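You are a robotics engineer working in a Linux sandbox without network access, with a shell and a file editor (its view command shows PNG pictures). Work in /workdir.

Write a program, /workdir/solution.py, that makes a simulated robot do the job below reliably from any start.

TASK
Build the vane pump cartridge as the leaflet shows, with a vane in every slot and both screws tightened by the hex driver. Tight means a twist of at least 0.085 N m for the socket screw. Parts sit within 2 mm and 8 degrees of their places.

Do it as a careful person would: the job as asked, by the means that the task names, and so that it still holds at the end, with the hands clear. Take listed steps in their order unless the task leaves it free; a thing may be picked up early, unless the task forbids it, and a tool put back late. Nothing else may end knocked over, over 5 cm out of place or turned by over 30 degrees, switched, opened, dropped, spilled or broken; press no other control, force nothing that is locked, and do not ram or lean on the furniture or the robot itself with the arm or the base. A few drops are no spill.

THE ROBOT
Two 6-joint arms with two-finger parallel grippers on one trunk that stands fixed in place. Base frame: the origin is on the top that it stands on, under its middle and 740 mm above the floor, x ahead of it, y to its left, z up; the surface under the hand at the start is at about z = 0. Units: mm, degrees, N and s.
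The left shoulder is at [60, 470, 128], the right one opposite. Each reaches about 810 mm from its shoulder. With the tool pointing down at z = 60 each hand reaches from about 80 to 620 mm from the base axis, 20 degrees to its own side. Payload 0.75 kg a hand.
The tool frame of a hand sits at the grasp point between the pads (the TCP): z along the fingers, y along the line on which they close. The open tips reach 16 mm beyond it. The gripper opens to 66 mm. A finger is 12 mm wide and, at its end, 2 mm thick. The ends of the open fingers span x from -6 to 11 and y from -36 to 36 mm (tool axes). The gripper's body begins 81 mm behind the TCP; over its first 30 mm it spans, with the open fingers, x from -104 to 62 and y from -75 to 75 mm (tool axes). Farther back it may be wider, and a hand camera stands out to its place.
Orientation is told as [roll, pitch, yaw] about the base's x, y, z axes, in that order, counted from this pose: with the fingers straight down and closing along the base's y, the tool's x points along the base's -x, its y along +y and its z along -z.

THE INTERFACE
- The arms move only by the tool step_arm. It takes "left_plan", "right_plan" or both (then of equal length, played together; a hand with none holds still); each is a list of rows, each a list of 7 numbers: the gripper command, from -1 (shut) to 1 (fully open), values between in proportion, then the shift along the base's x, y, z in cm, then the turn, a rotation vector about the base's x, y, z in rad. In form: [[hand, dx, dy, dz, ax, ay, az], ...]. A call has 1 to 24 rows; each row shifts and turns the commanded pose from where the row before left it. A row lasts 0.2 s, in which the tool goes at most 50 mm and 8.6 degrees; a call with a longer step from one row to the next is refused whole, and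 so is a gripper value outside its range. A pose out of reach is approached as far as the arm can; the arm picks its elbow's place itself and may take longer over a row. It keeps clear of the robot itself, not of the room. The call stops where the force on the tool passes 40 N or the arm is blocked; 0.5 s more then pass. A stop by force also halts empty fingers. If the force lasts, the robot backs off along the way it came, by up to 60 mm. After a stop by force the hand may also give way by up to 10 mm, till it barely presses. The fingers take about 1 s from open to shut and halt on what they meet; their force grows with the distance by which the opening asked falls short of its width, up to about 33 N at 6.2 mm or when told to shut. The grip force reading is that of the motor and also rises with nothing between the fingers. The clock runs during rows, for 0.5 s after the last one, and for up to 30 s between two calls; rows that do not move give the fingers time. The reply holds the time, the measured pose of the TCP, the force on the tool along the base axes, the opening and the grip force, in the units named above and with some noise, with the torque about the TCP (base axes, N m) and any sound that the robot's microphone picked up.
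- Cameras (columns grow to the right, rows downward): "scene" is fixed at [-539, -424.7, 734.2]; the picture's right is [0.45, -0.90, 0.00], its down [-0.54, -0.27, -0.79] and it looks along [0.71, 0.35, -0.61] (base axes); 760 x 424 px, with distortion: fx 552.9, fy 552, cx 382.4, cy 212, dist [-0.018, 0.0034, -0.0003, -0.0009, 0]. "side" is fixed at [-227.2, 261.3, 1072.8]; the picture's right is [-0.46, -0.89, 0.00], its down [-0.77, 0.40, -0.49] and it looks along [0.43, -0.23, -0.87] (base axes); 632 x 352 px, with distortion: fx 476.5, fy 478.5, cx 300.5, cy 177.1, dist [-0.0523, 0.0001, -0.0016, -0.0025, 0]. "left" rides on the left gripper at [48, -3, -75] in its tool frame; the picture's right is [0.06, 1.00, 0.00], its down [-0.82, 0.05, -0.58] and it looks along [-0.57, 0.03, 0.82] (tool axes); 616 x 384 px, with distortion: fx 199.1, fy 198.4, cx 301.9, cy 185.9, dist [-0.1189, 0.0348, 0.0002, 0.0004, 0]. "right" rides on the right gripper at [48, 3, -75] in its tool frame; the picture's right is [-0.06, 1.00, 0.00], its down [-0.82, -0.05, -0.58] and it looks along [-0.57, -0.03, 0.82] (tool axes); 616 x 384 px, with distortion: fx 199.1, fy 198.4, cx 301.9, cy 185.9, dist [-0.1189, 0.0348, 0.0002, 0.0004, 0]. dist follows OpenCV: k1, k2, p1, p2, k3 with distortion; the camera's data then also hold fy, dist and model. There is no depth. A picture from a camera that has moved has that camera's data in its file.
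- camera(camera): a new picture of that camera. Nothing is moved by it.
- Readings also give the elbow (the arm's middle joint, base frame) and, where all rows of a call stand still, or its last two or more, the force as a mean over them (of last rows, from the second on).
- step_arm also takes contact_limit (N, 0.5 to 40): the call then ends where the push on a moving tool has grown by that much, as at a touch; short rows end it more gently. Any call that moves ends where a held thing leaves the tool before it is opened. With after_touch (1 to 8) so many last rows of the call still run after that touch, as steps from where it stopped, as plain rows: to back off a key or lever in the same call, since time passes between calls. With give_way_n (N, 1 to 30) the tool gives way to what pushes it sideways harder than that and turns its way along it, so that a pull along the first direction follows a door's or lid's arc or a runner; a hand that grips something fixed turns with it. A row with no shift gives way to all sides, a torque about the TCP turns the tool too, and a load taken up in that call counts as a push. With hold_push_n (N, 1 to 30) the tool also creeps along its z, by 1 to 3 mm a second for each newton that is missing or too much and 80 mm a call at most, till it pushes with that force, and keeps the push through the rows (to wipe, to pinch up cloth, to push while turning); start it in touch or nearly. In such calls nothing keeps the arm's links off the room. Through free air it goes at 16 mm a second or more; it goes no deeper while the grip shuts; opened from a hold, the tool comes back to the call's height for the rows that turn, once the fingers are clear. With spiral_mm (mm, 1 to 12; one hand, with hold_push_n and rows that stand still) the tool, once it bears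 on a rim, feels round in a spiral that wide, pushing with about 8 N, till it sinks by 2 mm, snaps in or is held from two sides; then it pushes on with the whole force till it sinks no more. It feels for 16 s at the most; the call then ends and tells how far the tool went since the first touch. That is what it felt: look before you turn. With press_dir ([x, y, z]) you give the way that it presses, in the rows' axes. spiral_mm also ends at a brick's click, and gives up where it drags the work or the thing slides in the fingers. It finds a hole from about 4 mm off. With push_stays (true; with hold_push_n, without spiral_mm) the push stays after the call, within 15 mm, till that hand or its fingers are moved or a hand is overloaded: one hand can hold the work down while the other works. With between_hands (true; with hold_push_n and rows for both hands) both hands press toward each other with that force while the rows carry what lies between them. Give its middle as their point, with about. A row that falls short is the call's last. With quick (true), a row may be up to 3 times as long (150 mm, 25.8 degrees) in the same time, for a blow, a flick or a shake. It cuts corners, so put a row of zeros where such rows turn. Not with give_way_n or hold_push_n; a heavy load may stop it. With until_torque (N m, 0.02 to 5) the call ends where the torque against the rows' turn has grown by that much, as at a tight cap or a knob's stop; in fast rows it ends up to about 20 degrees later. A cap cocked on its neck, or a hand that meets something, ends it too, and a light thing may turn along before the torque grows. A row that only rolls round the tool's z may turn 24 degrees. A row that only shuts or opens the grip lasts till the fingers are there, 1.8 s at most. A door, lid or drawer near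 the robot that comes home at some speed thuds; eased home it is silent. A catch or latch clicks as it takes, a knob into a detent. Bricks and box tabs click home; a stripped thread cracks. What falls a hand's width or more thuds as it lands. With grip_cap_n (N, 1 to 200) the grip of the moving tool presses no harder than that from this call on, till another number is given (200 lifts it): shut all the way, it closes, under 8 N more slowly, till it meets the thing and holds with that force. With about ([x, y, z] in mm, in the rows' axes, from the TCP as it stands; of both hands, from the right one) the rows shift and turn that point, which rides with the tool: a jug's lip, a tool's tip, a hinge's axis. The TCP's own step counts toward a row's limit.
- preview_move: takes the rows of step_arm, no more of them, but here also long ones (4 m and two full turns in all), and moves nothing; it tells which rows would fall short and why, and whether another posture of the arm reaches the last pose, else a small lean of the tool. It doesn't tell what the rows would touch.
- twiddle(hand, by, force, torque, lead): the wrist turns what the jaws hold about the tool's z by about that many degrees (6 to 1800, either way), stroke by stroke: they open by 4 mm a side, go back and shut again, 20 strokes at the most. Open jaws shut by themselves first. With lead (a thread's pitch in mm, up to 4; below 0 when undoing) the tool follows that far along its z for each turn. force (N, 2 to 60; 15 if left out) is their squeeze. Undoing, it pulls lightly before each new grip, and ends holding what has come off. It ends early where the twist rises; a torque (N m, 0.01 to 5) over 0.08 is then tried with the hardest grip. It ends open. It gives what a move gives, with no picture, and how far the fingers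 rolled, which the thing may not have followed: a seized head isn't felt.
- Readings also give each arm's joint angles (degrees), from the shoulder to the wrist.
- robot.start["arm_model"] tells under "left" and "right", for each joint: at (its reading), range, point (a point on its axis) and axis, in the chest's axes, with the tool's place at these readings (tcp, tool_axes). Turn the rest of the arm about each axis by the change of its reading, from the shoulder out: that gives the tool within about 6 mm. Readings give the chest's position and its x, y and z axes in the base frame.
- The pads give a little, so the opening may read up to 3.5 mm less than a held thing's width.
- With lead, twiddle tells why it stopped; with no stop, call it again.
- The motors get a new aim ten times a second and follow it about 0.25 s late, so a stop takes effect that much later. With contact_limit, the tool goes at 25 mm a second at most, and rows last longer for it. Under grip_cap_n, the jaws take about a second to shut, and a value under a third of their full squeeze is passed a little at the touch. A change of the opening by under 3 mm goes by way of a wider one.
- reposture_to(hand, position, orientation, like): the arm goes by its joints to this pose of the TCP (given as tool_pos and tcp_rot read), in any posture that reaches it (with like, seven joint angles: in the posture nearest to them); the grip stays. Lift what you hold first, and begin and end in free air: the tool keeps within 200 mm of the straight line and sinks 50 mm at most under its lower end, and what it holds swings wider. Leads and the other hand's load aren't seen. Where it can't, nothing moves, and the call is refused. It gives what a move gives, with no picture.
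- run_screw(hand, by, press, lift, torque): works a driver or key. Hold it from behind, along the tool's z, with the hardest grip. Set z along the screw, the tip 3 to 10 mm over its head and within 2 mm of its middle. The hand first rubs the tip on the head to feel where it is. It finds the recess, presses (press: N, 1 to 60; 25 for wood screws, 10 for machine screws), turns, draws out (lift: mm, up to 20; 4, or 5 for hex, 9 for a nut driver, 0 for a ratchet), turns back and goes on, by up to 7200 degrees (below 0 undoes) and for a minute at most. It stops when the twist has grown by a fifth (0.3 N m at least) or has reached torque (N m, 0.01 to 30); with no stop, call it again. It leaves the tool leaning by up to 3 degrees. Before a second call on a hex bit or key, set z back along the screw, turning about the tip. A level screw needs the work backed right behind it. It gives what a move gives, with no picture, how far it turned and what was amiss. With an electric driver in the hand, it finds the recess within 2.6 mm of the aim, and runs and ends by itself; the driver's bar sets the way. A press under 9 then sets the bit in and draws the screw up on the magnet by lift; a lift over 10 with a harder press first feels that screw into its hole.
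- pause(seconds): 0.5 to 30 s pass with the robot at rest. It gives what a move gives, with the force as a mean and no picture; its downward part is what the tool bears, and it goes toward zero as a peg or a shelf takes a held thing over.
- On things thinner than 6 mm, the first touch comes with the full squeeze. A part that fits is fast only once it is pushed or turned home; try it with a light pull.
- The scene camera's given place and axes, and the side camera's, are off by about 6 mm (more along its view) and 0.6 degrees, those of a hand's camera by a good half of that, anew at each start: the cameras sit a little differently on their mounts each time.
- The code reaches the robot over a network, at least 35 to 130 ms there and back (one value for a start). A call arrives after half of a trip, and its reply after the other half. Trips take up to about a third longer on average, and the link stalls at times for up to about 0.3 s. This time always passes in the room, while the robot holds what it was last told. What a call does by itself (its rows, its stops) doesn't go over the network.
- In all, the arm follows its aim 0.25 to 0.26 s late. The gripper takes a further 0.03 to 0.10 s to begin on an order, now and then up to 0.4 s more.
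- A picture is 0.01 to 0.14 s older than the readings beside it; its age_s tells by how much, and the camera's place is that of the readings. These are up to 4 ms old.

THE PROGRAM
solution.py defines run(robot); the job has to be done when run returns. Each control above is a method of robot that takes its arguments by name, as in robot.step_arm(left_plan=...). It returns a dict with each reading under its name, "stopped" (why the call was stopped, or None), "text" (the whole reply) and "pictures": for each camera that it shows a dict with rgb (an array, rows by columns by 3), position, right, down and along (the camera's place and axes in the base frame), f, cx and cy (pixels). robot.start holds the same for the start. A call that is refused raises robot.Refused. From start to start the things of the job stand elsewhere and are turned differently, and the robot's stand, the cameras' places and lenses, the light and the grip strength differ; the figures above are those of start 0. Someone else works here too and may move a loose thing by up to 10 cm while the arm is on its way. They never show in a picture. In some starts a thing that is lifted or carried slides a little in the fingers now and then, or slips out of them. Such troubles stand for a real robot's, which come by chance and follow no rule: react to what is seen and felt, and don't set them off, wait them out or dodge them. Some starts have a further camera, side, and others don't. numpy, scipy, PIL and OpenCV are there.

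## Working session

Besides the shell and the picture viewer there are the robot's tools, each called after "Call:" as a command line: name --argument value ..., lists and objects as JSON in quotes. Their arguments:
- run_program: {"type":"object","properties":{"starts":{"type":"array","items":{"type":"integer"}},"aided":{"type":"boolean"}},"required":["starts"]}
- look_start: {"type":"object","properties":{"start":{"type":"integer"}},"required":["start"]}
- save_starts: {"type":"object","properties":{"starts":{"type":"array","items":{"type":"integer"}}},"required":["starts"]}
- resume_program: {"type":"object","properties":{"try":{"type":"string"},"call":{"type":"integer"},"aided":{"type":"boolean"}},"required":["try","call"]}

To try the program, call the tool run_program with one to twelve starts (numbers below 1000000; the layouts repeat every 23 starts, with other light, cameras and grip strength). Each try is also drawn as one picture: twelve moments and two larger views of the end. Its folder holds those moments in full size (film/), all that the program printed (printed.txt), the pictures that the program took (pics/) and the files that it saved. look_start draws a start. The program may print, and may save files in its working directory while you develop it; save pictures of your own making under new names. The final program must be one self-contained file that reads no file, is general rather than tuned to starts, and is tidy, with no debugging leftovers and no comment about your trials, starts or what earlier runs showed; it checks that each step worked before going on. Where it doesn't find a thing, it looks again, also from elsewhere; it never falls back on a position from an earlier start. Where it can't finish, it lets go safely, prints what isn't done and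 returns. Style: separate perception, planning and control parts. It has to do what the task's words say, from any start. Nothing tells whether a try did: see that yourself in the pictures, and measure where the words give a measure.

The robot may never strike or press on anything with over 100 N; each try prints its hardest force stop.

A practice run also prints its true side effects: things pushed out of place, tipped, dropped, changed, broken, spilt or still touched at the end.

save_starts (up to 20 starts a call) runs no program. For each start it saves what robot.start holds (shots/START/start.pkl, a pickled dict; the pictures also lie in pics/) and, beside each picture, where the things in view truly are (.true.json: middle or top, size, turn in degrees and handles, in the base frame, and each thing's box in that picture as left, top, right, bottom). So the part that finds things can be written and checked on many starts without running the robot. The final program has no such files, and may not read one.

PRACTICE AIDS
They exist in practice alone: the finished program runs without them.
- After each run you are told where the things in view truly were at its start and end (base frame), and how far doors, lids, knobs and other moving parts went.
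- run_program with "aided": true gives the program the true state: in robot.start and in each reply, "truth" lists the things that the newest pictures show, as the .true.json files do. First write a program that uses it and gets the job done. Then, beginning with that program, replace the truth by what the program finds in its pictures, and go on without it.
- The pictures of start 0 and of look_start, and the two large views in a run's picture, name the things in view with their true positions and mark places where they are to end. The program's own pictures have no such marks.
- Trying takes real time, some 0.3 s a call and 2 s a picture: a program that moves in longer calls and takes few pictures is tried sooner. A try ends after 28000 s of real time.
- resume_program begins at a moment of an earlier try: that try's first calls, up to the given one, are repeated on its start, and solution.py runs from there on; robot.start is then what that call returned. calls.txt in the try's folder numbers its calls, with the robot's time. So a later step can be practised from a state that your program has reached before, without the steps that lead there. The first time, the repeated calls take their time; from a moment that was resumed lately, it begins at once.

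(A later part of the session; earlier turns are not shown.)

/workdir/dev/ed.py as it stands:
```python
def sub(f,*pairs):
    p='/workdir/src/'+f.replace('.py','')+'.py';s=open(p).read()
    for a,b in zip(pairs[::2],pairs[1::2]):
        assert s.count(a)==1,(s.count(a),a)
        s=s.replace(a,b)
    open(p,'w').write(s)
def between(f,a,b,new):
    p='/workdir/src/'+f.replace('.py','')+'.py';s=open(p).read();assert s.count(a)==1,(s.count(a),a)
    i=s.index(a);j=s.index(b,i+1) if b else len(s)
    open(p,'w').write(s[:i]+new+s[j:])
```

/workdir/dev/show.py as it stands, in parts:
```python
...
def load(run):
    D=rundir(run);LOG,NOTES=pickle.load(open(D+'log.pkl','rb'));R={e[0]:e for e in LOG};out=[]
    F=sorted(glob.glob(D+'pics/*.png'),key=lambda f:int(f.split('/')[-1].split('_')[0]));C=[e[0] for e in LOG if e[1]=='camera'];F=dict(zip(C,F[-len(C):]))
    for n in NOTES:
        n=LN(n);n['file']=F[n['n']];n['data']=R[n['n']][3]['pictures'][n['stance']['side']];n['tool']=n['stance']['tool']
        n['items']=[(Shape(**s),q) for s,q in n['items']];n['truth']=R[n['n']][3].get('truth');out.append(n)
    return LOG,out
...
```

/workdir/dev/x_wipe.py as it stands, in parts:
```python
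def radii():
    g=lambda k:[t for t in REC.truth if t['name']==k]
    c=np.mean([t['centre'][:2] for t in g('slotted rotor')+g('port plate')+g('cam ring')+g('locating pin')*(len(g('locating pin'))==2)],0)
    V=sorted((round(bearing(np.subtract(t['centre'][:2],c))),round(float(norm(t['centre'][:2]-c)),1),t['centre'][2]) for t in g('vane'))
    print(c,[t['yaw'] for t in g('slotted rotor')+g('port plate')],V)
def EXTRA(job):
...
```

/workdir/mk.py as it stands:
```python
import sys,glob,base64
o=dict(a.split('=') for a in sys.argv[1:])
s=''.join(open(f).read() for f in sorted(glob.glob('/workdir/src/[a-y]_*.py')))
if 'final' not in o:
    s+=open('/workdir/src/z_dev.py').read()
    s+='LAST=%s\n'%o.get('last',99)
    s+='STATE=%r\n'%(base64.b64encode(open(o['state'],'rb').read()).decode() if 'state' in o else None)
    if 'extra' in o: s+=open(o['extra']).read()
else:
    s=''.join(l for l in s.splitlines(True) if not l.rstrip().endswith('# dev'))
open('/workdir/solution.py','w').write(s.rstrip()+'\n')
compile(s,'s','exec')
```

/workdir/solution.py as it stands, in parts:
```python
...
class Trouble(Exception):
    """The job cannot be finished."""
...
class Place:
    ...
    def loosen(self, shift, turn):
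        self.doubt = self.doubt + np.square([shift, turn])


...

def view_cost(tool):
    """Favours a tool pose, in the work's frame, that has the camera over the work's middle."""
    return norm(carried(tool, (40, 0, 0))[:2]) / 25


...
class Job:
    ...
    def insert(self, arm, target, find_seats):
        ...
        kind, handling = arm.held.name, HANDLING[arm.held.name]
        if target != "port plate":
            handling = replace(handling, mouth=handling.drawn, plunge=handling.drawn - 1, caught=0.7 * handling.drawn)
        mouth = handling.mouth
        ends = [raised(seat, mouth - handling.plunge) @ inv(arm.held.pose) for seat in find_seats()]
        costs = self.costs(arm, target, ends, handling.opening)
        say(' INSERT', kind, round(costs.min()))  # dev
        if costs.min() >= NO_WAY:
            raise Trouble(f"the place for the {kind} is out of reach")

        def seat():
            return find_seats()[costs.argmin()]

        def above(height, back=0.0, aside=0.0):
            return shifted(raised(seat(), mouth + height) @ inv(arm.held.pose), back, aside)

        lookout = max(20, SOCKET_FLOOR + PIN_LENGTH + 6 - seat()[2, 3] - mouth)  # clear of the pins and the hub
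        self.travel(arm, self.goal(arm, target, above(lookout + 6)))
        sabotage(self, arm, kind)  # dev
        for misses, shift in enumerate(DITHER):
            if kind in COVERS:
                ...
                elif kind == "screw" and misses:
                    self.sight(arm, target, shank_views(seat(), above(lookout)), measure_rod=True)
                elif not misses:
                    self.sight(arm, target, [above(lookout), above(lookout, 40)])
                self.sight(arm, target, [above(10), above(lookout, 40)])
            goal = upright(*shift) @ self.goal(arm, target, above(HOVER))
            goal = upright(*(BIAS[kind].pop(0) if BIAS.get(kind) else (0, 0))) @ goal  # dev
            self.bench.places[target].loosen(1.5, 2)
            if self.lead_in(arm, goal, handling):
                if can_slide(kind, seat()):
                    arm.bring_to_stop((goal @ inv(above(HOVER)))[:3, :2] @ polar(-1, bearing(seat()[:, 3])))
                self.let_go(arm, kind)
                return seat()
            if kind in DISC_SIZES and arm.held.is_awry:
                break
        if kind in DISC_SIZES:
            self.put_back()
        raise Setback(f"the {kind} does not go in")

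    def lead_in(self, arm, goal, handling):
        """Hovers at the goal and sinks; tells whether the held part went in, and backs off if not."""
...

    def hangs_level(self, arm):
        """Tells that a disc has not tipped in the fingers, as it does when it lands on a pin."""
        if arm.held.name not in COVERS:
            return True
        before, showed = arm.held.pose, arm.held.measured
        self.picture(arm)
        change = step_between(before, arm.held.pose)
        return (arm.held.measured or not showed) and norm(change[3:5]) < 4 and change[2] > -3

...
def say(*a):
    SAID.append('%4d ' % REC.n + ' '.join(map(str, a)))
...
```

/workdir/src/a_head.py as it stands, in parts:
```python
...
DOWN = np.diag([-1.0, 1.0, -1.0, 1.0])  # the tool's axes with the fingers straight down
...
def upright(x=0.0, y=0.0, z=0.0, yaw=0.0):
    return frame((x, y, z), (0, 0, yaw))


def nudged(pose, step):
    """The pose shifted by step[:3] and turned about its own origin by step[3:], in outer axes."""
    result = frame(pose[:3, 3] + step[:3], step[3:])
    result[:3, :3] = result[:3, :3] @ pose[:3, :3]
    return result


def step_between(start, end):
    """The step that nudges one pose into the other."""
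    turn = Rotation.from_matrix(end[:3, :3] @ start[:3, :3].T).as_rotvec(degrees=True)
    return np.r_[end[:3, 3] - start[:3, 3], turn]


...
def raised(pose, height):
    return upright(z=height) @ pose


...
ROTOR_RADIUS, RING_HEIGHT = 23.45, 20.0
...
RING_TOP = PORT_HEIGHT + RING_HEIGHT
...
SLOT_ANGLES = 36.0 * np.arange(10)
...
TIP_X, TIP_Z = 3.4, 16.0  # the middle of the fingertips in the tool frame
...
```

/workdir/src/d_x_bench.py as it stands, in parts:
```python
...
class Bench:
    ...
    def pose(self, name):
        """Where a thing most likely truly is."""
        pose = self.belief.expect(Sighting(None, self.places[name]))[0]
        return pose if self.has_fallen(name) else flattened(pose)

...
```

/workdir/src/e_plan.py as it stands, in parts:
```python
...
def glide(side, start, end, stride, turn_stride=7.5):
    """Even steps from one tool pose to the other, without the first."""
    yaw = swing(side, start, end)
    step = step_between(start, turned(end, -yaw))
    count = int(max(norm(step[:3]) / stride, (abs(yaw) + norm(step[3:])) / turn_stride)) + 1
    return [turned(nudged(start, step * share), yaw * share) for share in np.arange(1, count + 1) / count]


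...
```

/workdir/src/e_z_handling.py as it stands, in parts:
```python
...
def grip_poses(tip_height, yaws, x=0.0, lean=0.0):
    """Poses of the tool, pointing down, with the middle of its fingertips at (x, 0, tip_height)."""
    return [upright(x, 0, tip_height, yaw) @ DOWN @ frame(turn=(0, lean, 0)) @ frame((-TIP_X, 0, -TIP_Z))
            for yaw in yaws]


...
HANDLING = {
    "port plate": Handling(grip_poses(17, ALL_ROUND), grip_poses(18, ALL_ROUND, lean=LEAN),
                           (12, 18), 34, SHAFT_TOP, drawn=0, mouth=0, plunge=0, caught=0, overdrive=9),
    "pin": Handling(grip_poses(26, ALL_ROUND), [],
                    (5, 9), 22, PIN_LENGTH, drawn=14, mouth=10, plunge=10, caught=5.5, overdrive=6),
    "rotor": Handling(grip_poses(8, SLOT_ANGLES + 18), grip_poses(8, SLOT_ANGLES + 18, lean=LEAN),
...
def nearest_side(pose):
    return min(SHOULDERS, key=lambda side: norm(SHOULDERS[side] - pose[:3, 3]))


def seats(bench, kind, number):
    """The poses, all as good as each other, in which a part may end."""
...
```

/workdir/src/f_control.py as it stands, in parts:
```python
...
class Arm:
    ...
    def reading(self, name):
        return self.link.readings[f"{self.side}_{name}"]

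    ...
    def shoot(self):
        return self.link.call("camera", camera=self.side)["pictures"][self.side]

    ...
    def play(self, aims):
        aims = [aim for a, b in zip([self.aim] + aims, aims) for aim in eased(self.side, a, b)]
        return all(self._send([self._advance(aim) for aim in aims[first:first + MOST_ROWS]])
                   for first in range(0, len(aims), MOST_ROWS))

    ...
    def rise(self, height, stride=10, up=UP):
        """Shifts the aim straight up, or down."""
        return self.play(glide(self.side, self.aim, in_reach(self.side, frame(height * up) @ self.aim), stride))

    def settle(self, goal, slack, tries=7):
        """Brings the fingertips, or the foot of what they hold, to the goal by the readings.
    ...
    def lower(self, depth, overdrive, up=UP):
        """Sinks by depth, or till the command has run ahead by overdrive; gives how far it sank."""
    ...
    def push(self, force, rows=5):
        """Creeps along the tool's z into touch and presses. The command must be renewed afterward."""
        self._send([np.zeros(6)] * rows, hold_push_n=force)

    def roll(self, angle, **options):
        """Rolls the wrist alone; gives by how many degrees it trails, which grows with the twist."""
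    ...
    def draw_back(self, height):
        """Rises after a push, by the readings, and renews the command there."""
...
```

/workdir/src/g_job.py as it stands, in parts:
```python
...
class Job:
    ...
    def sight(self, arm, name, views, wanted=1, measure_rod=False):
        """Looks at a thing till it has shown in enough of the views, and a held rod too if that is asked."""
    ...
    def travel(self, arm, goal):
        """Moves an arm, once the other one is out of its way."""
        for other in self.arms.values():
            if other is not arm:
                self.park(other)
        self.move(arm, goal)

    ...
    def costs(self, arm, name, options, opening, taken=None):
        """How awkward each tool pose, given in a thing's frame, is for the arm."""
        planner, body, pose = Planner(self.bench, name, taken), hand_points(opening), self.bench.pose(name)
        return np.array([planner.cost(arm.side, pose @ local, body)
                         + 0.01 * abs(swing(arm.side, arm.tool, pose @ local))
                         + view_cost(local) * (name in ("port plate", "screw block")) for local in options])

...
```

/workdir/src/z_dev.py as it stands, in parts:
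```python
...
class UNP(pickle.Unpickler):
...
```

Call:
resume_program --try "047_start116" --call 490 --aided true

```text
start 116: the program ran to its end; ended at 761 s after 35 calls; force stops 0; side effects: none; picture: runs/048_start116/film.png
truly, at the start (base frame, mm): port plate middle [176.0, 24.0, 16.0], turned -167.0 degrees; cam ring middle [224.0, -116.0, 10.0], turned 35.0 degrees; slotted rotor middle [250.0, -302.0, 10.0], turned -20.0 degrees; top plate middle [-3.0, -184.0, 12.0], turned 131.0 degrees; vane middle [162.0, 167.0, 14.0], turned 150.0 degrees; vane middle [179.0, 197.0, 14.0], turned 150.0 degrees; vane middle [196.0, 226.0, 14.0], turned 150.0 degrees; vane middle [213.0, 256.0, 14.0], turned 150.0 degrees; vane middle [230.0, 285.0, 14.0], turned 150.0 degrees; vane middle [126.0, 188.0, 14.0], turned 150.0 degrees; vane middle [143.0, 218.0, 14.0], turned 150.0 degrees; vane middle [160.0, 247.0, 14.0], turned 150.0 degrees; vane middle [177.0, 277.0, 14.0], turned 150.0 degrees; vane middle [194.0, 306.0, 14.0], turned 150.0 degrees; locating pin middle [28.0, 150.0, 24.0], turned 93.0 degrees; locating pin middle [26.0, 188.0, 24.0], turned 93.0 degrees
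truly, at the end (base frame, mm): port plate middle [177.0, 20.0, 16.0], turned -166.0 degrees; cam ring middle [177.0, 19.0, 24.0], turned 14.0 degrees; slotted rotor middle [177.0, 19.0, 24.0], turned -57.0 degrees; top plate middle [-3.0, -184.0, 12.0], turned 131.0 degrees; vane middle [197.0, 25.0, 24.0], turned -164.0 degrees; vane middle [177.0, 38.0, 24.0], turned -92.0 degrees; vane middle [160.0, 26.0, 24.0], turned 160.0 degrees; vane middle [156.0, 14.0, 24.0], turned 16.0 degrees; vane middle [164.0, 4.0, 24.0], turned -128.0 degrees; vane middle [194.0, 13.0, 24.0], turned 159.0 degrees; vane middle [189.0, 34.0, 24.0], turned -128.0 degrees; vane middle [166.0, 35.0, 24.0], turned 124.0 degrees; locating pin middle [159.0, -9.0, 24.0], turned 35.0 degrees; locating pin middle [194.0, 49.0, 24.0], turned -131.0 degrees; socket screw middle [24.0, 226.0, 25.0], turned 93.0 degrees; socket screw middle [22.0, 264.0, 25.0], turned 93.0 degrees
8, 21.3, 24.0), (54, 19.2, 24.0), (89, 18.6, 24.0), (125, 19.0, 24.0), (159, 18.0, 24.0)]
33.5 [0.0, 4.6, 11.6] [187.   19.5  47.2]
[176.8  20.4] [-55.0, -166.0] [(-163, 21.8, 24.0), (-128, 20.8, 24.0), (-92, 19.4, 24.0), (-54, 19.0, 24.0), (-17, 18.0, 24.0), (18, 21.3, 24.0), (54, 19.2, 24.0), (89, 18.6, 24.0), (125, 19.0, 24.0), (159, 18.0, 24.0)]
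29.4 [2.3, -2.4, 15.4] [187.4  19.4  47.2]
[176.8  20.4] [-56.0, -166.0] [(-163, 21.8, 24.0), (-128, 20.8, 24.0), (-92, 19.4, 24.0), (-56, 18.5, 24.0), (-20, 18.4, 24.0), (18, 21.3, 24.0), (54, 19.2, 24.0), (89, 18.6, 24.0), (125, 19.0, 24.0), (163, 18.7, 24.0)]
1 sunk 5.099999999999994 [0.0, -3.1, 16.2]
36.6 [-1.2, 6.5, 13.5] [188.   22.   47.3]
[176.8  20. ] [-56.0, -166.0] [(-164, 21.6, 24.0), (-129, 20.5, 24.0), (-92, 19.0, 24.0), (-57, 19.0, 24.0), (-19, 18.2, 24.0), (17, 21.1, 24.0), (53, 18.7, 24.0), (89, 19.0, 24.0), (126, 18.5, 24.0), (161, 18.8, 24.0)]
32.5 [-2.0, 10.5, 14.2] [188.9  22.8  47.1]
[176.8  20. ] [-56.0, -166.0] [(-164, 21.6, 24.0), (-129, 20.5, 24.0), (-92, 19.0, 24.0), (-57, 19.0, 24.0), (-19, 18.2, 24.0), (17, 21.1, 24.0), (53, 18.7, 24.0), (89, 19.0, 24.0), (126, 18.5, 24.0), (161, 18.8, 24.0)]
28.5 [-0.3, 3.8, 16.8] [190.1  23.4  47. ]
[176.8  19.8] [-57.0, -166.0] [(-164, 21.6, 24.0), (-129, 20.3, 24.0), (-92, 18.8, 24.0), (-57, 18.8, 24.0), (-22, 18.5, 24.0), (14, 20.9, 24.0), (54, 18.9, 24.0), (89, 18.2, 24.0), (125, 18.6, 24.0), (160, 17.9, 24.0)]
4 sunk 4.5 [0.2, -0.6, 16.3]
36.3 [-0.3, 0.8, 14.8] [183.   18.5  47.3]
[176.8  19.6] [-57.0, -166.0] [(-165, 21.5, 24.0), (-129, 20.2, 24.0), (-92, 18.6, 24.0), (-57, 18.6, 24.0), (-21, 18.4, 24.0), (15, 20.9, 24.0), (50, 18.9, 24.0), (89, 18.4, 24.0), (125, 18.8, 24.0), (159, 18.0, 24.0)]
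33.8 [1.3, -2.3, 15.5] [183.2  18.3  47.3]
[176.8  19.6] [-57.0, -166.0] [(-165, 21.5, 24.0), (-129, 20.2, 24.0), (-92, 18.6, 24.0), (-57, 18.6, 24.0), (-21, 18.4, 24.0), (15, 20.9, 24.0), (50, 18.9, 24.0), (89, 18.4, 24.0), (125, 18.8, 24.0), (159, 18.0, 24.0)]
29.4 [1.2, -2.4, 14.6] [182.8  18.2  47.3]
[176.8  19.6] [-57.0, -166.0] [(-165, 21.5, 24.0), (-129, 20.2, 24.0), (-92, 18.6, 24.0), (-57, 18.6, 24.0), (-21, 18.4, 24.0), (15, 20.9, 24.0), (50, 18.9, 24.0), (89, 18.4, 24.0), (125, 18.8, 24.0), (159, 18.0, 24.0)]
[176.8  19.6] [-57.0, -166.0] [(-165, 21.5, 24.0), (-129, 20.2, 24.0), (-92, 18.6, 24.0), (-57, 18.6, 24.0), (-21, 18.4, 24.0), (15, 20.9, 24.0), (50, 18.9, 24.0), (89, 18.4, 24.0), (125, 18.8, 24.0), (159, 18.0, 24.0)]
real 46 cpu 1
```

```bash
cd /workdir && python3 - <<'E'
s=open('dev/x_wipe.py').read().split('def EXTRA')[0]+'''def EXTRA(job):
    arm=min(job.arms.values(), key=lambda arm: norm((arm.tool - job.bench.pose("port plate"))[:3, 3]))
    arm.shoot(); radii()
    options=[job.bench.rotor @ g for g in grip_poses(RING_HEIGHT,SLOT_ANGLES+18)]
    c=job.costs(arm,"port plate",options,38);print(c.round())
    k=sum(np.roll(c,-i) for i in range(4)).argmin();local=options[k]
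    arm.asked_opening=36
    job.travel(arm, job.goal(arm,"port plate",raised(local,44)))
    job.sight(arm,"port plate",[raised(local,25)])
    arm.settle(job.goal(arm,"port plate",raised(local,6)),1.0)
    print(k,'sunk',arm.lower(12,3),arm.reading('contact_force'))
    lead=step_between(job.goal(arm,"port plate",local),arm.aim)
    for a in range(18,109,18):
        goal=job.goal(arm,"port plate",upright(yaw=a)@local)
        arm.play(glide(arm.side,arm.aim,nudged(goal,lead),5,4))
        print(a,step_between(goal,arm.tool).round(1),arm.reading('contact_force'),[(t['centre'],t['yaw']) for t in REC.truth if t['name'] in('slotted rotor','port plate')])
    arm.rise(40)
    arm.shoot(); radii()
'''
open('dev/x_turn.py','w').write(s)
E
python3 mk.py last=17 state=runs/047_start116/state17.bin extra=dev/x_turn.py; cat src/d_x_bench.py src/d_belief.py
```

```text
# ============================================================================
# PERCEPTION: THE STATE OF THE BENCH
# ============================================================================

THINGS = ("screw block", "vane block", "port plate", "cam ring", "rotor", "top plate")
STOCKED_IN = {"pin": "screw block", "screw": "screw block", "hex driver": "screw block", "vane": "vane block"}
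FAIR_MERIT = 0.45
PUSHED = np.diag([8.0, 8.0, 0, 0, 0, 8.0]) ** 2  # the covariance of a thing that has had a push
UNSEATED = (2.5, 0.8, 0.8)  # a thing that is this much higher or more tilted than it can be does not lie flat
HANDLE_PATCH = [(0, 0, z) for z in range(76, 122, 15)]
TELLTALES = {"pin": Shape(2 * SHAPES["pin"].edges, posts=SHAPES["pin"].posts),
             "screw": Shape(2 * SHAPES["screw"].edges), "rotor": ROTOR_BORE + ROTOR_SLOTS,
             "cam ring": RING_FACE, "top plate": TOP_FACE}


def shows_at(picture, kind, pose):
    """Tells whether a part is seen at this pose. A slot with no vane in it is dark."""
    if kind == "vane":
        def tone(y):
            return np.median(picture.colours(carried(pose, [(x, y, VANE_HEIGHT) for x in range(-3, 4)]))[:, 2])
        return max(map(tone, (-0.5, 0, 0.5))) > 0.55 * min(map(tone, (-4, 4)))
    if kind == "hex driver":
        return np.median(picture.tint[picture.index(picture.project(carried(pose, HANDLE_PATCH)))]) > ORANGE[0]
    covariance = np.diag([0.8, 0.8, 1.0, 0.5, 0.5, 0.5]) ** 2
    return refine(picture, TELLTALES[kind], pose, covariance, pose, (4, 3, 2, 1.5)).share > 0.4


class Bench:
    """Where things stand, what is left in the blocks and what is built on the port plate."""

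    def __init__(self):
        self.belief = Belief()
        self.places = {}
        self.homes = {}  # where each thing was last found by a search
        self.stock = {"pin": list(PIN_SOCKETS), "screw": list(SCREW_SOCKETS),
                      "vane": list(VANE_SOCKETS), "hex driver": [DRIVER_SOCKET]}
        self.built = {name: [] for name in ("pin", "rotor", "cam ring", "vane", "top plate", "screw")}
        self.rotor = upright(z=PORT_HEIGHT)  # its pose on the port plate

    def looks(self, name):
        if name == "port plate":
            return self._cartridge_looks()
        if name in DISC_SIZES:
            patch = {"cam ring": (34, RING_HEIGHT), "rotor": (18, RING_HEIGHT), "top plate": (28, FLANGE_HEIGHT)}
            return Looks(SHAPES[name], DISC_SIZES[name], 36 if name == "rotor" else 180,
                         [(patch_ring(*patch[name]), STEEL)])
        shape = sum((SHAPES[kind].at(socket) for kind, block in STOCKED_IN.items() if block == name
                     for socket in self.stock[kind]), SHAPES[name])
        length, width, height = TRAY_SIZE if name == "vane block" else BLOCK_SIZE
        patches = [(patch_rows(length, width / 2 - 7, height), BLUE)]
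        if name == "screw block" and self.stock["hex driver"]:
            patches.append((carried(DRIVER_SOCKET, HANDLE_PATCH), ORANGE))
        return Looks(shape, length / 2, 180 if name == "vane block" else 360, patches)

    def _cartridge_looks(self):
        on_plate = upright(z=PORT_HEIGHT)
        if self.built["top plate"]:
            shape = (SHAPES["top plate"].at(upright(z=RING_TOP))
                     + Shape([arc(DISC_RADIUS, z, facing=1) for z in (0, PORT_HEIGHT)]))
            return Looks(shape, DISC_RADIUS, 180, [(patch_ring(28, STACK_TOP), STEEL)])
        shape, face, tint = SHAPES["port plate"], PORT_HEIGHT, BRASS
        if self.built["cam ring"]:
            shape, face, tint = (RING_FACE + disc_wall(RING_HEIGHT, 41.9)).at(on_plate), RING_TOP, STEEL
        for seat in self.built["pin"]:
            shape += Shape(SHAPES["pin"].edges, posts=[(0, 0, PIN_RADIUS, face - seat[2, 3], PIN_LENGTH - 1)]).at(seat)
        if self.built["rotor"]:
            shape += ROTOR_BORE.at(on_plate)
        return Looks(shape, DISC_RADIUS, 180, [(patch_ring(29, face), tint)])

    def pose(self, name):
        """Where a thing most likely truly is."""
        pose = self.belief.expect(Sighting(None, self.places[name]))[0]
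        return pose if self.has_fallen(name) else flattened(pose)

    def has_fallen(self, name):
        return name in self.places and self.places[name].fallen

    def expect(self, stance, name):
        return self.belief.expect(Sighting(stance, self.places[name]))

    def is_strange(self, stance, name):
        """Tells whether an arm is unsure of the bench's height in this stance."""
        return self.expect(stance, name)[1][2, 2] > 1.3 ** 2

    def learn(self, stance, name, fit):
        """Takes in a fit; a thing that turns up far from its place gets a new one."""
        blank, fallen = Place(flattened(fit.pose), np.zeros(2)), self.has_fallen(name)
        pose = blank.pose @ inv(self.belief.expect(Sighting(stance, blank))[0]) @ fit.pose
        if fallen or name not in self.places or apart(self.places[name].pose, flattened(pose), 12, 5):
            self.places[name] = Place(pose if fallen else flattened(pose), fallen=fallen)
        expected, covariance = self.expect(stance, name)
        surprise = step_between(expected, fit.pose)
        if (surprise ** 2 > 12 * np.diag(covariance))[[0, 1, 5]].any():
            self.places[name].loosen(norm(surprise[:2]), abs(surprise[5]))
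        self.belief.learn(Sighting(stance, self.places[name]), fit)

    def track(self, picture, name):
        """The fit of a thing near where it is expected, or None."""
        looks = self.looks(name)
        expected, covariance = self.expect(picture.stance, name)
        fit = locate(picture, looks.shape, expected, 2 * covariance, looks.size)
        if fit.share < FINE_SHARE:
            fit = better(fit, [locate(picture, looks.shape, expected, 4 * covariance + PUSHED, looks.size)])
        if looks.size == DISC_RADIUS and not picture.stance.load:
            fit = better(fit, [rightly_turned(picture, looks, fit, covariance)], margin=1.02)
        say('  look', name, fit.hits, fit.shown, step_between(expected, fit.pose), np.sqrt(np.diag(covariance)))  # dev
        note(picture, [(looks.shape, fit.pose)], name)  # dev
        excess = abs(step_between(expected, fit.pose)) - 3 * np.sqrt(np.diag(covariance))
        excused = self.has_fallen(name) or (self.is_strange(picture.stance, name) and fit.share > FINE_SHARE)
        if fit.share < FAIR_SHARE or fit.hits < 30 or ((excess[2:5] > UNSEATED).any() and not excused):
            return None
        self.learn(picture.stance, name, fit)
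        return fit

    def top_of(self, picture, name):
        """The middle of a disc's upper face, as it lies in this picture."""
        self.track(picture, name)
        face, _ = self.looks(name).patches[0]
        return carried(self.expect(picture.stance, name)[0], face.mean(0))

    def find(self, pictures, name):
        """Seeks a thing all over the pictures; tells whether it was found."""
        looks = self.looks(name)
        if self.has_fallen(name):
            discs = [self.top_of(pictures[0], other) for other in DISC_SIZES if other in self.places and other != name]
            merit, picture, fit = find_fallen(pictures[0], looks, self.pose(name)[:2, 3], discs)
        else:
            taken = [self.pose(other)[:2, 3] for other in self.places if other != name]
            merit, picture, fit = find_standing(pictures, looks, taken)
        say('  find', name, round(merit, 2), fit and (fit.hits, fit.shown, fit.pose[:3, 3], fit.pose[:2, 2], round(yaw_of(fit.pose))))  # dev
        if fit and self.has_fallen(name): note(picture, [(looks.shape, fit.pose)], 'fallen')  # dev
        if merit < FAIR_MERIT:
            return False
        if name in self.places:
            turn = yaw_of(self.places[name].pose) - yaw_of(fit.pose)
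            fit.pose = fit.pose @ upright(yaw=turn - wrapped(turn, looks.period))
        self.learn(picture.stance, name, fit)
        for other in pictures:
            if other is not picture and other.shows(fit.pose[:3, 3]) and norm((other.camera - fit.pose)[:2, 3]) < 260:
                self.track(other, name)
        if not self.has_fallen(name):
            self.homes[name] = self.pose(name)
        return True

    def track_rotor(self, picture, plate, trust):
        """Follows the rotor's turn and its play on the shaft."""
        centred = plate @ upright(z=PORT_HEIGHT, yaw=yaw_of(self.rotor))
        fit = best_turn(picture, TELLTALES["rotor"], centred, 18, play=0.8)
        if fit.share > GOOD_SHARE:
            change = step_between(self.rotor, inv(plate) @ fit.pose) * (1, 1, 0, 0, 0, 1)
            self.rotor = nudged(self.rotor, trust * change)
        say('  spin', round(yaw_of(self.rotor), 1), fit.hits, fit.shown, self.rotor[:2, 3])  # dev


# ============================================================================
# PERCEPTION: WHERE THINGS LIE BY AN ARM'S READINGS
# ============================================================================

JOINT_ERROR = np.array([1.1, 0.7, 0.9, 1.5, 2.0, 2.5])  # lasting offsets of the joints' readings
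JOINT_WANDER = np.array([0.08, 0.2, 0.25, 0.25, 0.3, 0.3])  # offsets that change with the posture
POSTURE_SCALE = np.array([40.0, 20.0, 30.0, 25.0, 30.0, 120.0])
TOOL_ERROR = np.array([1.0, 1.0, 1.0, 0.6, 0.6, 0.6])
JOINT_PLAY = np.array([0.04, 0.06, 0.08, 0.22, 0.22, 0.15])  # offsets that change with each long move
LOAD_ERROR = np.array([0.02, 0.3, 0.4, 0.3, 0.4, 0.05])  # further offsets under a heavy part
SIGHTING_NOISE = np.array([0.12, 0.12, 0.25, 0.2, 0.2, 0.12])


@dataclass(eq=False)
class Place:
    """A thing's rough pose; doubt is the variance of its position and of its turn so far.

    It stands flat on the bench, unless it has fallen.
    """
    pose: np.ndarray
    doubt: np.ndarray = field(default_factory=lambda: np.square([15.0, 6.0]))
    fallen: bool = False

    def loosen(self, shift, turn):
        self.doubt = self.doubt + np.square([shift, turn])


@dataclass
class Stance:
    """An arm at a pose, the heavy part that it holds, and the count of its long moves."""
    side: str
    tool: np.ndarray
    load: str
    visit: int


class Sighting:
    """A place as an arm in some stance reads it; with no stance, the place itself."""

    def __init__(self, stance, place):
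        self.stance, self.place, self.doubt = stance, place, place.doubt
        if stance:
            tool, point = stance.tool, place.pose[:3, 3]
            self.angles = joint_angles(stance.side, tool)
            self.by_joint = joint_jacobian(stance.side, tool, point)
            self.by_tool = TOOL_ERROR * np.c_[np.vstack([tool[:3, :3], np.zeros((3, 3))]),
                                              by_turns(tool[:3, 3], tool[:3, :3].T, point)]

    def covariance(self, other):
        result, mine, theirs = np.zeros((6, 6)), self.stance, other.stance
        if mine and theirs and mine.side == theirs.side:
            alike = np.exp(-0.5 * np.sum(((self.angles - other.angles) / POSTURE_SCALE) ** 2))
            same_load = mine.load is not None and mine.load == theirs.load
            variance = (JOINT_ERROR ** 2 + alike * JOINT_WANDER ** 2 + same_load * LOAD_ERROR ** 2
                        + (mine.visit == theirs.visit) * JOINT_PLAY ** 2)
            result += (self.by_joint * variance) @ other.by_joint.T + self.by_tool @ other.by_tool.T
        if self.place is other.place:
            variance = np.repeat(np.minimum(self.doubt, other.doubt), 3)
            if not self.place.fallen:
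                variance[2:5] = 0.1, 0.02, 0.02
            result += np.diag(variance)
        return result


class Belief:
    """A Gaussian process over all sightings: the arms' errors and the things' places together."""

    def __init__(self):
        self.sightings = []
        self.factor = np.zeros((0, 0))  # Cholesky factor of the sightings' covariance
        self.whitened = np.zeros(0)

    def _condition(self, sighting):
        links = np.zeros((0, 6))
        if self.sightings:
            cross = np.vstack([old.covariance(sighting) for old in self.sightings])
            links = solve_triangular(self.factor, cross, lower=True, check_finite=False)
        return links, links.T @ self.whitened, sighting.covariance(sighting) - links.T @ links

    def expect(self, sighting):
        """The thing's pose as that arm reads it in that posture, and the covariance of it."""
        _, mean, covariance = self._condition(sighting)
        return nudged(sighting.place.pose, mean), covariance + np.diag(SIGHTING_NOISE ** 2)

    def learn(self, sighting, fit):
        links, mean, covariance = self._condition(sighting)
        surprise = step_between(sighting.place.pose, fit.pose) + fit.step - mean
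        corner = np.linalg.cholesky(covariance + np.diag(SIGHTING_NOISE ** 2) + inv(fit.weight))
        self.factor = np.block([[self.factor, np.zeros_like(links)], [links.T, corner]])
        self.whitened = np.r_[self.whitened, solve_triangular(corner, surprise, lower=True)]
        self.sightings.append(sighting)
```

Call:
resume_program --try "047_start116" --call 490 --aided true

```text
start 116: the program ran to its end; ended at 738 s after 15 calls; force stops 0; side effects: none; picture: runs/049_start116/film.png
truly, at the start (base frame, mm): port plate middle [176.0, 24.0, 16.0], turned -167.0 degrees; cam ring middle [224.0, -116.0, 10.0], turned 35.0 degrees; slotted rotor middle [250.0, -302.0, 10.0], turned -20.0 degrees; top plate middle [-3.0, -184.0, 12.0], turned 131.0 degrees; vane middle [162.0, 167.0, 14.0], turned 150.0 degrees; vane middle [179.0, 197.0, 14.0], turned 150.0 degrees; vane middle [196.0, 226.0, 14.0], turned 150.0 degrees; vane middle [213.0, 256.0, 14.0], turned 150.0 degrees; vane middle [230.0, 285.0, 14.0], turned 150.0 degrees; vane middle [126.0, 188.0, 14.0], turned 150.0 degrees; vane middle [143.0, 218.0, 14.0], turned 150.0 degrees; vane middle [160.0, 247.0, 14.0], turned 150.0 degrees; vane middle [177.0, 277.0, 14.0], turned 150.0 degrees; vane middle [194.0, 306.0, 14.0], turned 150.0 degrees; locating pin middle [28.0, 150.0, 24.0], turned 93.0 degrees; locating pin middle [26.0, 188.0, 24.0], turned 93.0 degrees
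truly, at the end (base frame, mm): port plate middle [177.0, 21.0, 16.0], turned -166.0 degrees; cam ring middle [177.0, 20.0, 24.0], turned 14.0 degrees; slotted rotor middle [176.0, 21.0, 24.0], turned -9.0 degrees; top plate middle [-3.0, -184.0, 12.0], turned 131.0 degrees; vane middle [190.0, 7.0, 24.0], turned 132.0 degrees; vane middle [196.0, 18.0, 24.0], turned 168.0 degrees; vane middle [185.0, 38.0, 24.0], turned -120.0 degrees; vane middle [163.0, 34.0, 24.0], turned -48.0 degrees; vane middle [159.0, 12.0, 24.0], turned -156.0 degrees; vane middle [167.0, 3.0, 24.0], turned 59.0 degrees; vane middle [180.0, 2.0, 24.0], turned -84.0 degrees; vane middle [194.0, 30.0, 24.0], turned -156.0 degrees; vane middle [174.0, 39.0, 24.0], turned -84.0 degrees; vane middle [158.0, 24.0, 24.0], turned 168.0 degrees; locating pin middle [159.0, -9.0, 24.0], turned 36.0 degrees; locating pin middle [194.0, 50.0, 24.0], turned -130.0 degrees
done 490 715.0
[176.8  20.6] [-55.0, -166.0] [(-165, 21.5, 24.0), (-129, 20.2, 24.0), (-92, 18.6, 24.0), (-54, 19.2, 24.0), (-18, 18.1, 24.0), (18, 21.2, 24.0), (54, 19.0, 24.0), (89, 18.4, 24.0), (125, 18.8, 24.0), (159, 18.0, 24.0)]
[   3.    3.    2.    6.    5.    3.    3. 1004.    8.    7.]
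0 sunk 4.400000000000006 [1.7, -2.3, 14.2]
18 [ 1.7  0.1  1.4 -0.1 -0.3 -0.5] [-0.5, 10.0, 5.3] [([177.0, 21.0, 16.0], -166.0), ([177.0, 20.0, 24.0], -50.0)]
36 [ 2.3 -0.2  1.2 -0.  -0.4 -0.5] [-2.0, 12.8, 4.8] [([177.0, 21.0, 16.0], -166.0), ([176.0, 20.0, 24.0], -40.0)]
54 [ 1.5 -0.7  1.2 -0.3 -0.3 -0.8] [2.4, -4.8, 10.6] [([177.0, 21.0, 16.0], -166.0), ([177.0, 20.0, 24.0], -34.0)]
72 [ 0.6 -1.4  1.2 -0.5 -0.5 -0.6] [0.1, 2.6, 7.1] [([177.0, 21.0, 16.0], -166.0), ([177.0, 20.0, 24.0], -21.0)]
90 [ 1.  -2.6  1.4 -0.7 -0.7 -0.3] [1.2, -2.7, 5.2] [([177.0, 21.0, 16.0], -166.0), ([177.0, 20.0, 24.0], -15.0)]
108 [ 3.  -1.8  1.6 -1.  -1.1 -0.3] [4.1, -13.1, 2.8] [([177.0, 21.0, 16.0], -166.0), ([176.0, 21.0, 24.0], -9.0)]
[176.6  20.6] [-9.0, -166.0] [(-154, 19.6, 24.0), (-119, 20.0, 24.0), (-80, 18.9, 24.0), (-45, 19.1, 24.0), (-8, 19.6, 24.0), (28, 19.8, 24.0), (64, 19.3, 24.0), (98, 18.6, 24.0), (135, 19.1, 24.0), (170, 18.9, 24.0)]
real 41 cpu 0
```

```bash
cd /workdir && python3 - <<'E'
s=open('dev/x_wipe.py').read().split('def EXTRA')[0]+'''def EXTRA(job):
  arm=min(job.arms.values(), key=lambda arm: norm((arm.tool - job.bench.pose("port plate"))[:3, 3]))
  for op,F in ((36,6),(32,6),(36,10)):
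    options=[upright(z=RING_TOP+TIP_Z,yaw=a)@DOWN for a in SLOT_ANGLES]
    c=job.costs(arm,"port plate",options,38)
    k=sum(np.roll(c,i) for i in range(4)).argmin();local=options[k]
    arm.asked_opening=op
    job.travel(arm, job.goal(arm,"port plate",raised(local,44)))
    job.sight(arm,"port plate",[raised(local,25)])
    goal=job.goal(arm,"port plate",raised(local,5));arm.settle(goal,0.8)
    arm.push(F)
    st=lambda:[int(t['yaw']) for t in REC.truth if t['name'] in('slotted rotor','port plate')]
    print(op,F,step_between(goal,arm.tool)[:3].round(1),st(),end=' ')
    for a in range(3):
        arm.roll(36,hold_push_n=F)
        print(step_between(goal,arm.tool)[:3].round(1),st(),end=' ')
    print()
    arm.draw_back(30)
  arm.shoot(); radii()
'''
open('dev/x_turn.py','w').write(s)
E
python3 mk.py last=17 state=runs/047_start116/state17.bin extra=dev/x_turn.py
```

```text
(no output)
```

Call:
resume_program --try "047_start116" --call 490 --aided true

```text
start 116: the program ran to its end; ended at 767 s after 34 calls; force stops 0; side effects: none; picture: runs/050_start116/film.png
truly, at the start (base frame, mm): port plate middle [176.0, 24.0, 16.0], turned -167.0 degrees; cam ring middle [224.0, -116.0, 10.0], turned 35.0 degrees; slotted rotor middle [250.0, -302.0, 10.0], turned -20.0 degrees; top plate middle [-3.0, -184.0, 12.0], turned 131.0 degrees; vane middle [162.0, 167.0, 14.0], turned 150.0 degrees; vane middle [179.0, 197.0, 14.0], turned 150.0 degrees; vane middle [196.0, 226.0, 14.0], turned 150.0 degrees; vane middle [213.0, 256.0, 14.0], turned 150.0 degrees; vane middle [230.0, 285.0, 14.0], turned 150.0 degrees; vane middle [126.0, 188.0, 14.0], turned 150.0 degrees; vane middle [143.0, 218.0, 14.0], turned 150.0 degrees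; vane middle [160.0, 247.0, 14.0], turned 150.0 degrees; vane middle [177.0, 277.0, 14.0], turned 150.0 degrees; vane middle [194.0, 306.0, 14.0], turned 150.0 degrees; locating pin middle [28.0, 150.0, 24.0], turned 93.0 degrees; locating pin middle [26.0, 188.0, 24.0], turned 93.0 degrees
truly, at the end (base frame, mm): port plate middle [176.0, 21.0, 16.0], turned -168.0 degrees; cam ring middle [176.0, 22.0, 24.0], turned 11.0 degrees; slotted rotor middle [177.0, 21.0, 24.0], turned -145.0 degrees; top plate middle [-3.0, -184.0, 12.0], turned 131.0 degrees; vane middle [155.0, 21.0, 24.0], turned 0.0 degrees; vane middle [161.0, 10.0, 24.0], turned 35.0 degrees; vane middle [182.0, 4.0, 24.0], turned 109.0 degrees; vane middle [182.0, 39.0, 24.0], turned 72.0 degrees; vane middle [171.0, 40.0, 24.0], turned -72.0 degrees; vane middle [160.0, 34.0, 24.0], turned 147.0 degrees; vane middle [171.0, 4.0, 24.0], turned 72.0 degrees; vane middle [192.0, 10.0, 24.0], turned 144.0 degrees; vane middle [191.0, 32.0, 24.0], turned 36.0 degrees; locating pin middle [157.0, -7.0, 24.0], turned 46.0 degrees; locating pin middle [195.0, 50.0, 24.0], turned -132.0 degrees; socket screw middle [24.0, 226.0, 25.0], turned 93.0 degrees
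done 490 715.0
36 6 [-0.6 -1.  -3.6] [-166, -55] [-4.4 -3.8 -3.7] [-166, -66] [-9.8 -6.3 -3.1] [-166, -76] [-7.5 -4.5 -3.2] [-166, -96] 
32 6 [-0.5  0.  -3.7] [-166, -96] [-4.1 -3.1 -3.7] [-166, -102] [-10.4  -5.4  -3.4] [-166, -107] [-12.7  -5.1  -3.3] [-166, -111] 
36 10 [ 0.8  0.4 -4.2] [-166, -111] [-4.3 -5.1 -3.8] [-166, -117] [-10.4  -7.5  -3.3] [-166, -121] [-4.5 -4.4 -3.5] [-168, -144] 
[176.2  21.4] [-145.0, -168.0] [(-179, 21.2, 24.0), (-143, 19.0, 24.0), (-107, 18.2, 24.0), (-72, 18.3, 24.0), (-36, 19.5, 24.0), (36, 18.2, 24.0), (72, 18.5, 24.0), (106, 19.3, 24.0), (142, 20.5, 24.0)]
real 62 cpu 1
```

```bash
cd /workdir && sed -n 96,152p src/e_plan.py; cat dev/off.py | head -30; cat > dev/v3.py <<'E'
import sys,glob
src=''.join(open(f).read() for f in sorted(glob.glob('/workdir/src/[a-z]_*.py')))
exec(src)
class R: n=0
REC=R()
for d in sorted(glob.glob('/workdir/runs/04[345]_start*')):
    job,_,_=UNP(io.BytesIO(zlib.decompress(open(d+'/state16.bin','rb').read()))).load()
    arm=job.arms[nearest_side(job.bench.pose('vane block'))];g=HANDLING['vane'].grips[0]
    out=[]
    for seat in seats(job.bench,'vane',9):
        c=job.costs(arm,'port plate',[upright(yaw=a)@raised(seat,11)@g for a in range(0,112,6)],14);out.append((int(c[0]),int(c.max())))
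    print(d[-3:],arm.side[0],out,end=' | ')
E
python3 dev/v3.py
```

```text
class Planner:
    """Judges poses and finds ways among the things on the bench.

    Beyond the span of the things along x, room is left for a leaflet that leans away.
    """

    def __init__(self, bench, *worked_on):
        poses = {name: bench.pose(name) for name in bench.places}
        obstacles = [drum for name, pose in poses.items()
                     for drum in Shape(drums=bulk(bench, name, name in worked_on)).at(pose).drums]
        along_x = [0, 260] + [pose[0, 3] for pose in poses.values()] + [drum[0] for drum in obstacles]
        self.obstacles = np.vstack([STAND, np.reshape(obstacles, (-1, 5))])
        self.span = (min(along_x) - 60, max(along_x) + 60)

    def room(self, tool, body):
        points = carried(tool, body)
        lean = 0.45 * points[:, 2] + 1000 * (points[:, 2] > 285)
        to_ends = np.minimum(points[:, 0] - self.span[0], self.span[1] - points[:, 0]) + lean
        return min(clearance(points, self.obstacles), float(to_ends.min()))

    def cost(self, side, tool, body):
        """How awkward it is to work at a pose and to rise from it; 100 or more is not to be tried."""
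        above = raised(tool, 45)
        if stretch(side, above) > 0.985 or min(joint_room(side, tool), joint_room(side, above)) < 8:
            return NO_WAY
        room = min(self.room(tool, body), self.room(above, body))
        body_room = min(self.room(tool, HAND_BODY), self.room(above, HAND_BODY))
        return (100 * (room < 1) + max(0.0, 8 - room) + 0.04 * max(0.0, 32 - body_room) ** 2
                + 200 * max(0.0, stretch(side, tool) - 0.88) + 0.005 * abs(joint_angles(side, tool)[5]))

    def tightness(self, side, tool, body, loaded=False):
        """Zero for a pose that is easy to look from. A loaded arm stalls if it is nearly straight."""
        if stretch(side, raised(tool, 20)) > 0.975 or joint_room(side, tool) < 4 or self.room(tool, body) < 10:
            return 1.0
        return loaded * max(0.0, stretch(side, tool) - 0.9)

    def way(self, side, start, end, body):
        """Poses to pass: up, across (round an obstacle if need be), and down at the end."""
        low = max(start[2, 3], end[2, 3])
        across = np.r_[polar(1, bearing(end[:, 3] - start[:, 3]) + 90), 0]
        options = sorted(itertools.product((0, 15, 30, 45, 60, 90, 120, 160), (0, 60, -60, 130, -130)),
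                         key=lambda option: option[0] + 0.3 * abs(option[1]))
        best_room, best = -np.inf, None
        for rise, detour in options:
            first, last = (raised(pose, low + rise - pose[2, 3]) for pose in (start, end))
            straight = [first] + glide(side, first, last, 25)
            middle = [frame(detour * across) @ straight[len(straight) // 2]] if detour else []
            corners = [in_reach(side, pose) for pose in (first, *middle, last)]
            passed = [pose for a, b in zip(corners, corners[1:]) for pose in glide(side, a, b, 25, 15)]
            room = min(self.room(pose, body) for pose in corners[:1] + passed)
            if room > best_room + 2:
                best_room, best = room, corners + [end]
            if room >= 20:
                break
        return best


import glob,pickle,time,sys
for f in sorted(glob.glob('/workdir/src/[a-y]_*.py')): exec(compile(open(f).read(),f,'exec'))
np.set_printoptions(suppress=True,precision=2,linewidth=200)
def toolof(rd,h):
    M=np.eye(4);M[:3,:3]=Rotation.from_euler('xyz',rd[h+'_tcp_rot'],degrees=True).as_matrix();M[:3,3]=rd[h+'_tool_pos'];return M@DOWN
def draw(pic,items,box=None,sc=2,size=(240,170),label=''):
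    if box is None:
        c=pic.project(carried(items[0][1],(0,0,15))) ;x=int(np.clip(c[0]-size[0]/2,0,616-size[0]));y=int(np.clip(c[1]-size[1]/2,0,384-size[1]));box=(x,y,x+size[0],y+size[1])
    im=np.uint8(255*(pic.rgb/255)**.75)[box[1]:box[3],box[0]:box[2],::-1];im=cv2.resize(np.ascontiguousarray(im),None,fx=sc,fy=sc,interpolation=cv2.INTER_CUBIC)
    for (shape,pose),col in zip(items,((0,0,255),(0,255,0),(255,0,255))*9):
        P,_=pic.samples(shape,pose)
        for (u,v),s in zip(pic.project(P),pic.shows(P)): cv2.circle(im,(int((u-box[0]+.5)*sc),int((v-box[1]+.5)*sc)),0 if sc<3 else 1,col if s else (255,255,0),-1)
    cv2.putText(im,label,(3,14),0,.45,(0,255,255),1)
    return im
def grid(ims,cols,out='/workdir/v/a.png'):
    ims=list(ims);H=max(i.shape[0] for i in ims);W=max(i.shape[1] for i in ims)
    ims=[np.pad(i,((0,H-i.shape[0]),(0,W-i.shape[1]),(0,0))) for i in ims]
    while len(ims)%cols: ims.append(ims[0]*0)
    cv2.imwrite(out,np.vstack([np.hstack(ims[i:i+cols]) for i in range(0,len(ims),cols)]))
100 r [(1, 1003), (4, 8)] | 101 r [(1, 8), (5, 1004)] | 102 r [(1, 7), (4, 1005)] | t37 r [(2, 7), (3, 1004)] | t85 r [(2, 7), (3, 1004)] | t93 l [(2, 7), (2, 8)] | t94 r [(14, 1003), (6, 8)] | t95 l [(1, 8), (4, 8)] | t96 r [(1, 9), (4, 1004)] | t97 r [(3, 1003), (2, 8)] | t98 r [(1, 7), (4, 1004)] | t99 r [(1, 8), (5, 1004)] | 103 l [(1, 1003), (4, 8)] | 104 l [(1, 1003), (3, 8)] | 105 r [(1, 8), (4, 1005)] | 106 r [(2, 7), (3, 1004)] | 107 r [(1, 9), (5, 1005)] | 108 r [(2, 9), (3, 1004)] | 109 r [(1, 7), (5, 1005)] | 110 l [(1, 7), (5, 1005)] | 111 r [(1, 8), (4, 1005)] | 112 r [(1, 7), (4, 1004)] | 113 r [(3, 1003), (2, 9)] | 114 l [(1, 1003), (4, 8)] | 115 r [(2, 7), (3, 1004)] | 116 l [(2, 7), (2, 9)] | 117 r [(1, 8), (5, 1005)] | 118 l [(1, 8), (4, 9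)] | 119 r [(1, 8), (4, 1004)] | 120 r [(3, 1003), (2, 9)] | 121 r [(1, 7), (4, 1004)] | 122 r [(1, 9), (5, 1004)] | 123 r [(1, 1003), (4, 8)] | 124 r [(1, 10), (5, 1004)] | 125 r [(1, 8), (4, 1005)] | 126 l [(1, 1003), (3, 8)] | 
```

```bash
cd /workdir && diff -r src dev/src_044 && python3 - <<'E'
exec(open('dev/ed.py').read())
sub('e_z_handling','''def view_cost(tool):''','''def crank_way(tool):
    """Tool poses round the shaft: three slots on, every vane has passed the narrow part of the bore."""
    return [upright(z=2, yaw=angle) @ tool for angle in np.linspace(0, SLOT_ANGLES[3], 24)]


def view_cost(tool):''')
sub('g_job','''            raise Trouble(f"the place for the {kind} is out of reach")
''','''            raise Trouble(f"the place for the {kind} is out of reach")
        last_vane = kind == "vane" and target == "port plate" and not self.bench.stock["vane"]
        if last_vane:
            costs += [min(100, self.costs(arm, target, crank_way(end), handling.opening).max()) for end in ends]
''','''            if self.lead_in(arm, goal, handling):
''','''            if self.lead_in(arm, goal, handling):
                if last_vane and costs.min() < 100:
                    self.crank(arm, above(-handling.plunge))
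''','''    def hangs_level(self, arm):''','''    def crank(self, arm, local):
        """Turns the rotor by the held vane, so that the ring pushes all vanes home in their slots."""
        lead = step_between(self.goal(arm, "port plate", local), arm.aim)
        with suppress(Dropped):  # it can only fall into its slot
            arm.play([nudged(self.goal(arm, "port plate", pose), lead) for pose in crank_way(local)])
        say('  CRANKED', step_between(self.goal(arm, "port plate", crank_way(local)[-1]), arm.tool), arm.reading('contact_force'), arm.opening)  # dev
        self.bench.places["port plate"].loosen(2, 3)

    def hangs_level(self, arm):''')
E
python3 mk.py last=17; python3 dev/lint.py | tail -3; tail -2 solution.py
```

```text
unused globals []
2252 lines
LAST=17
STATE=None
```

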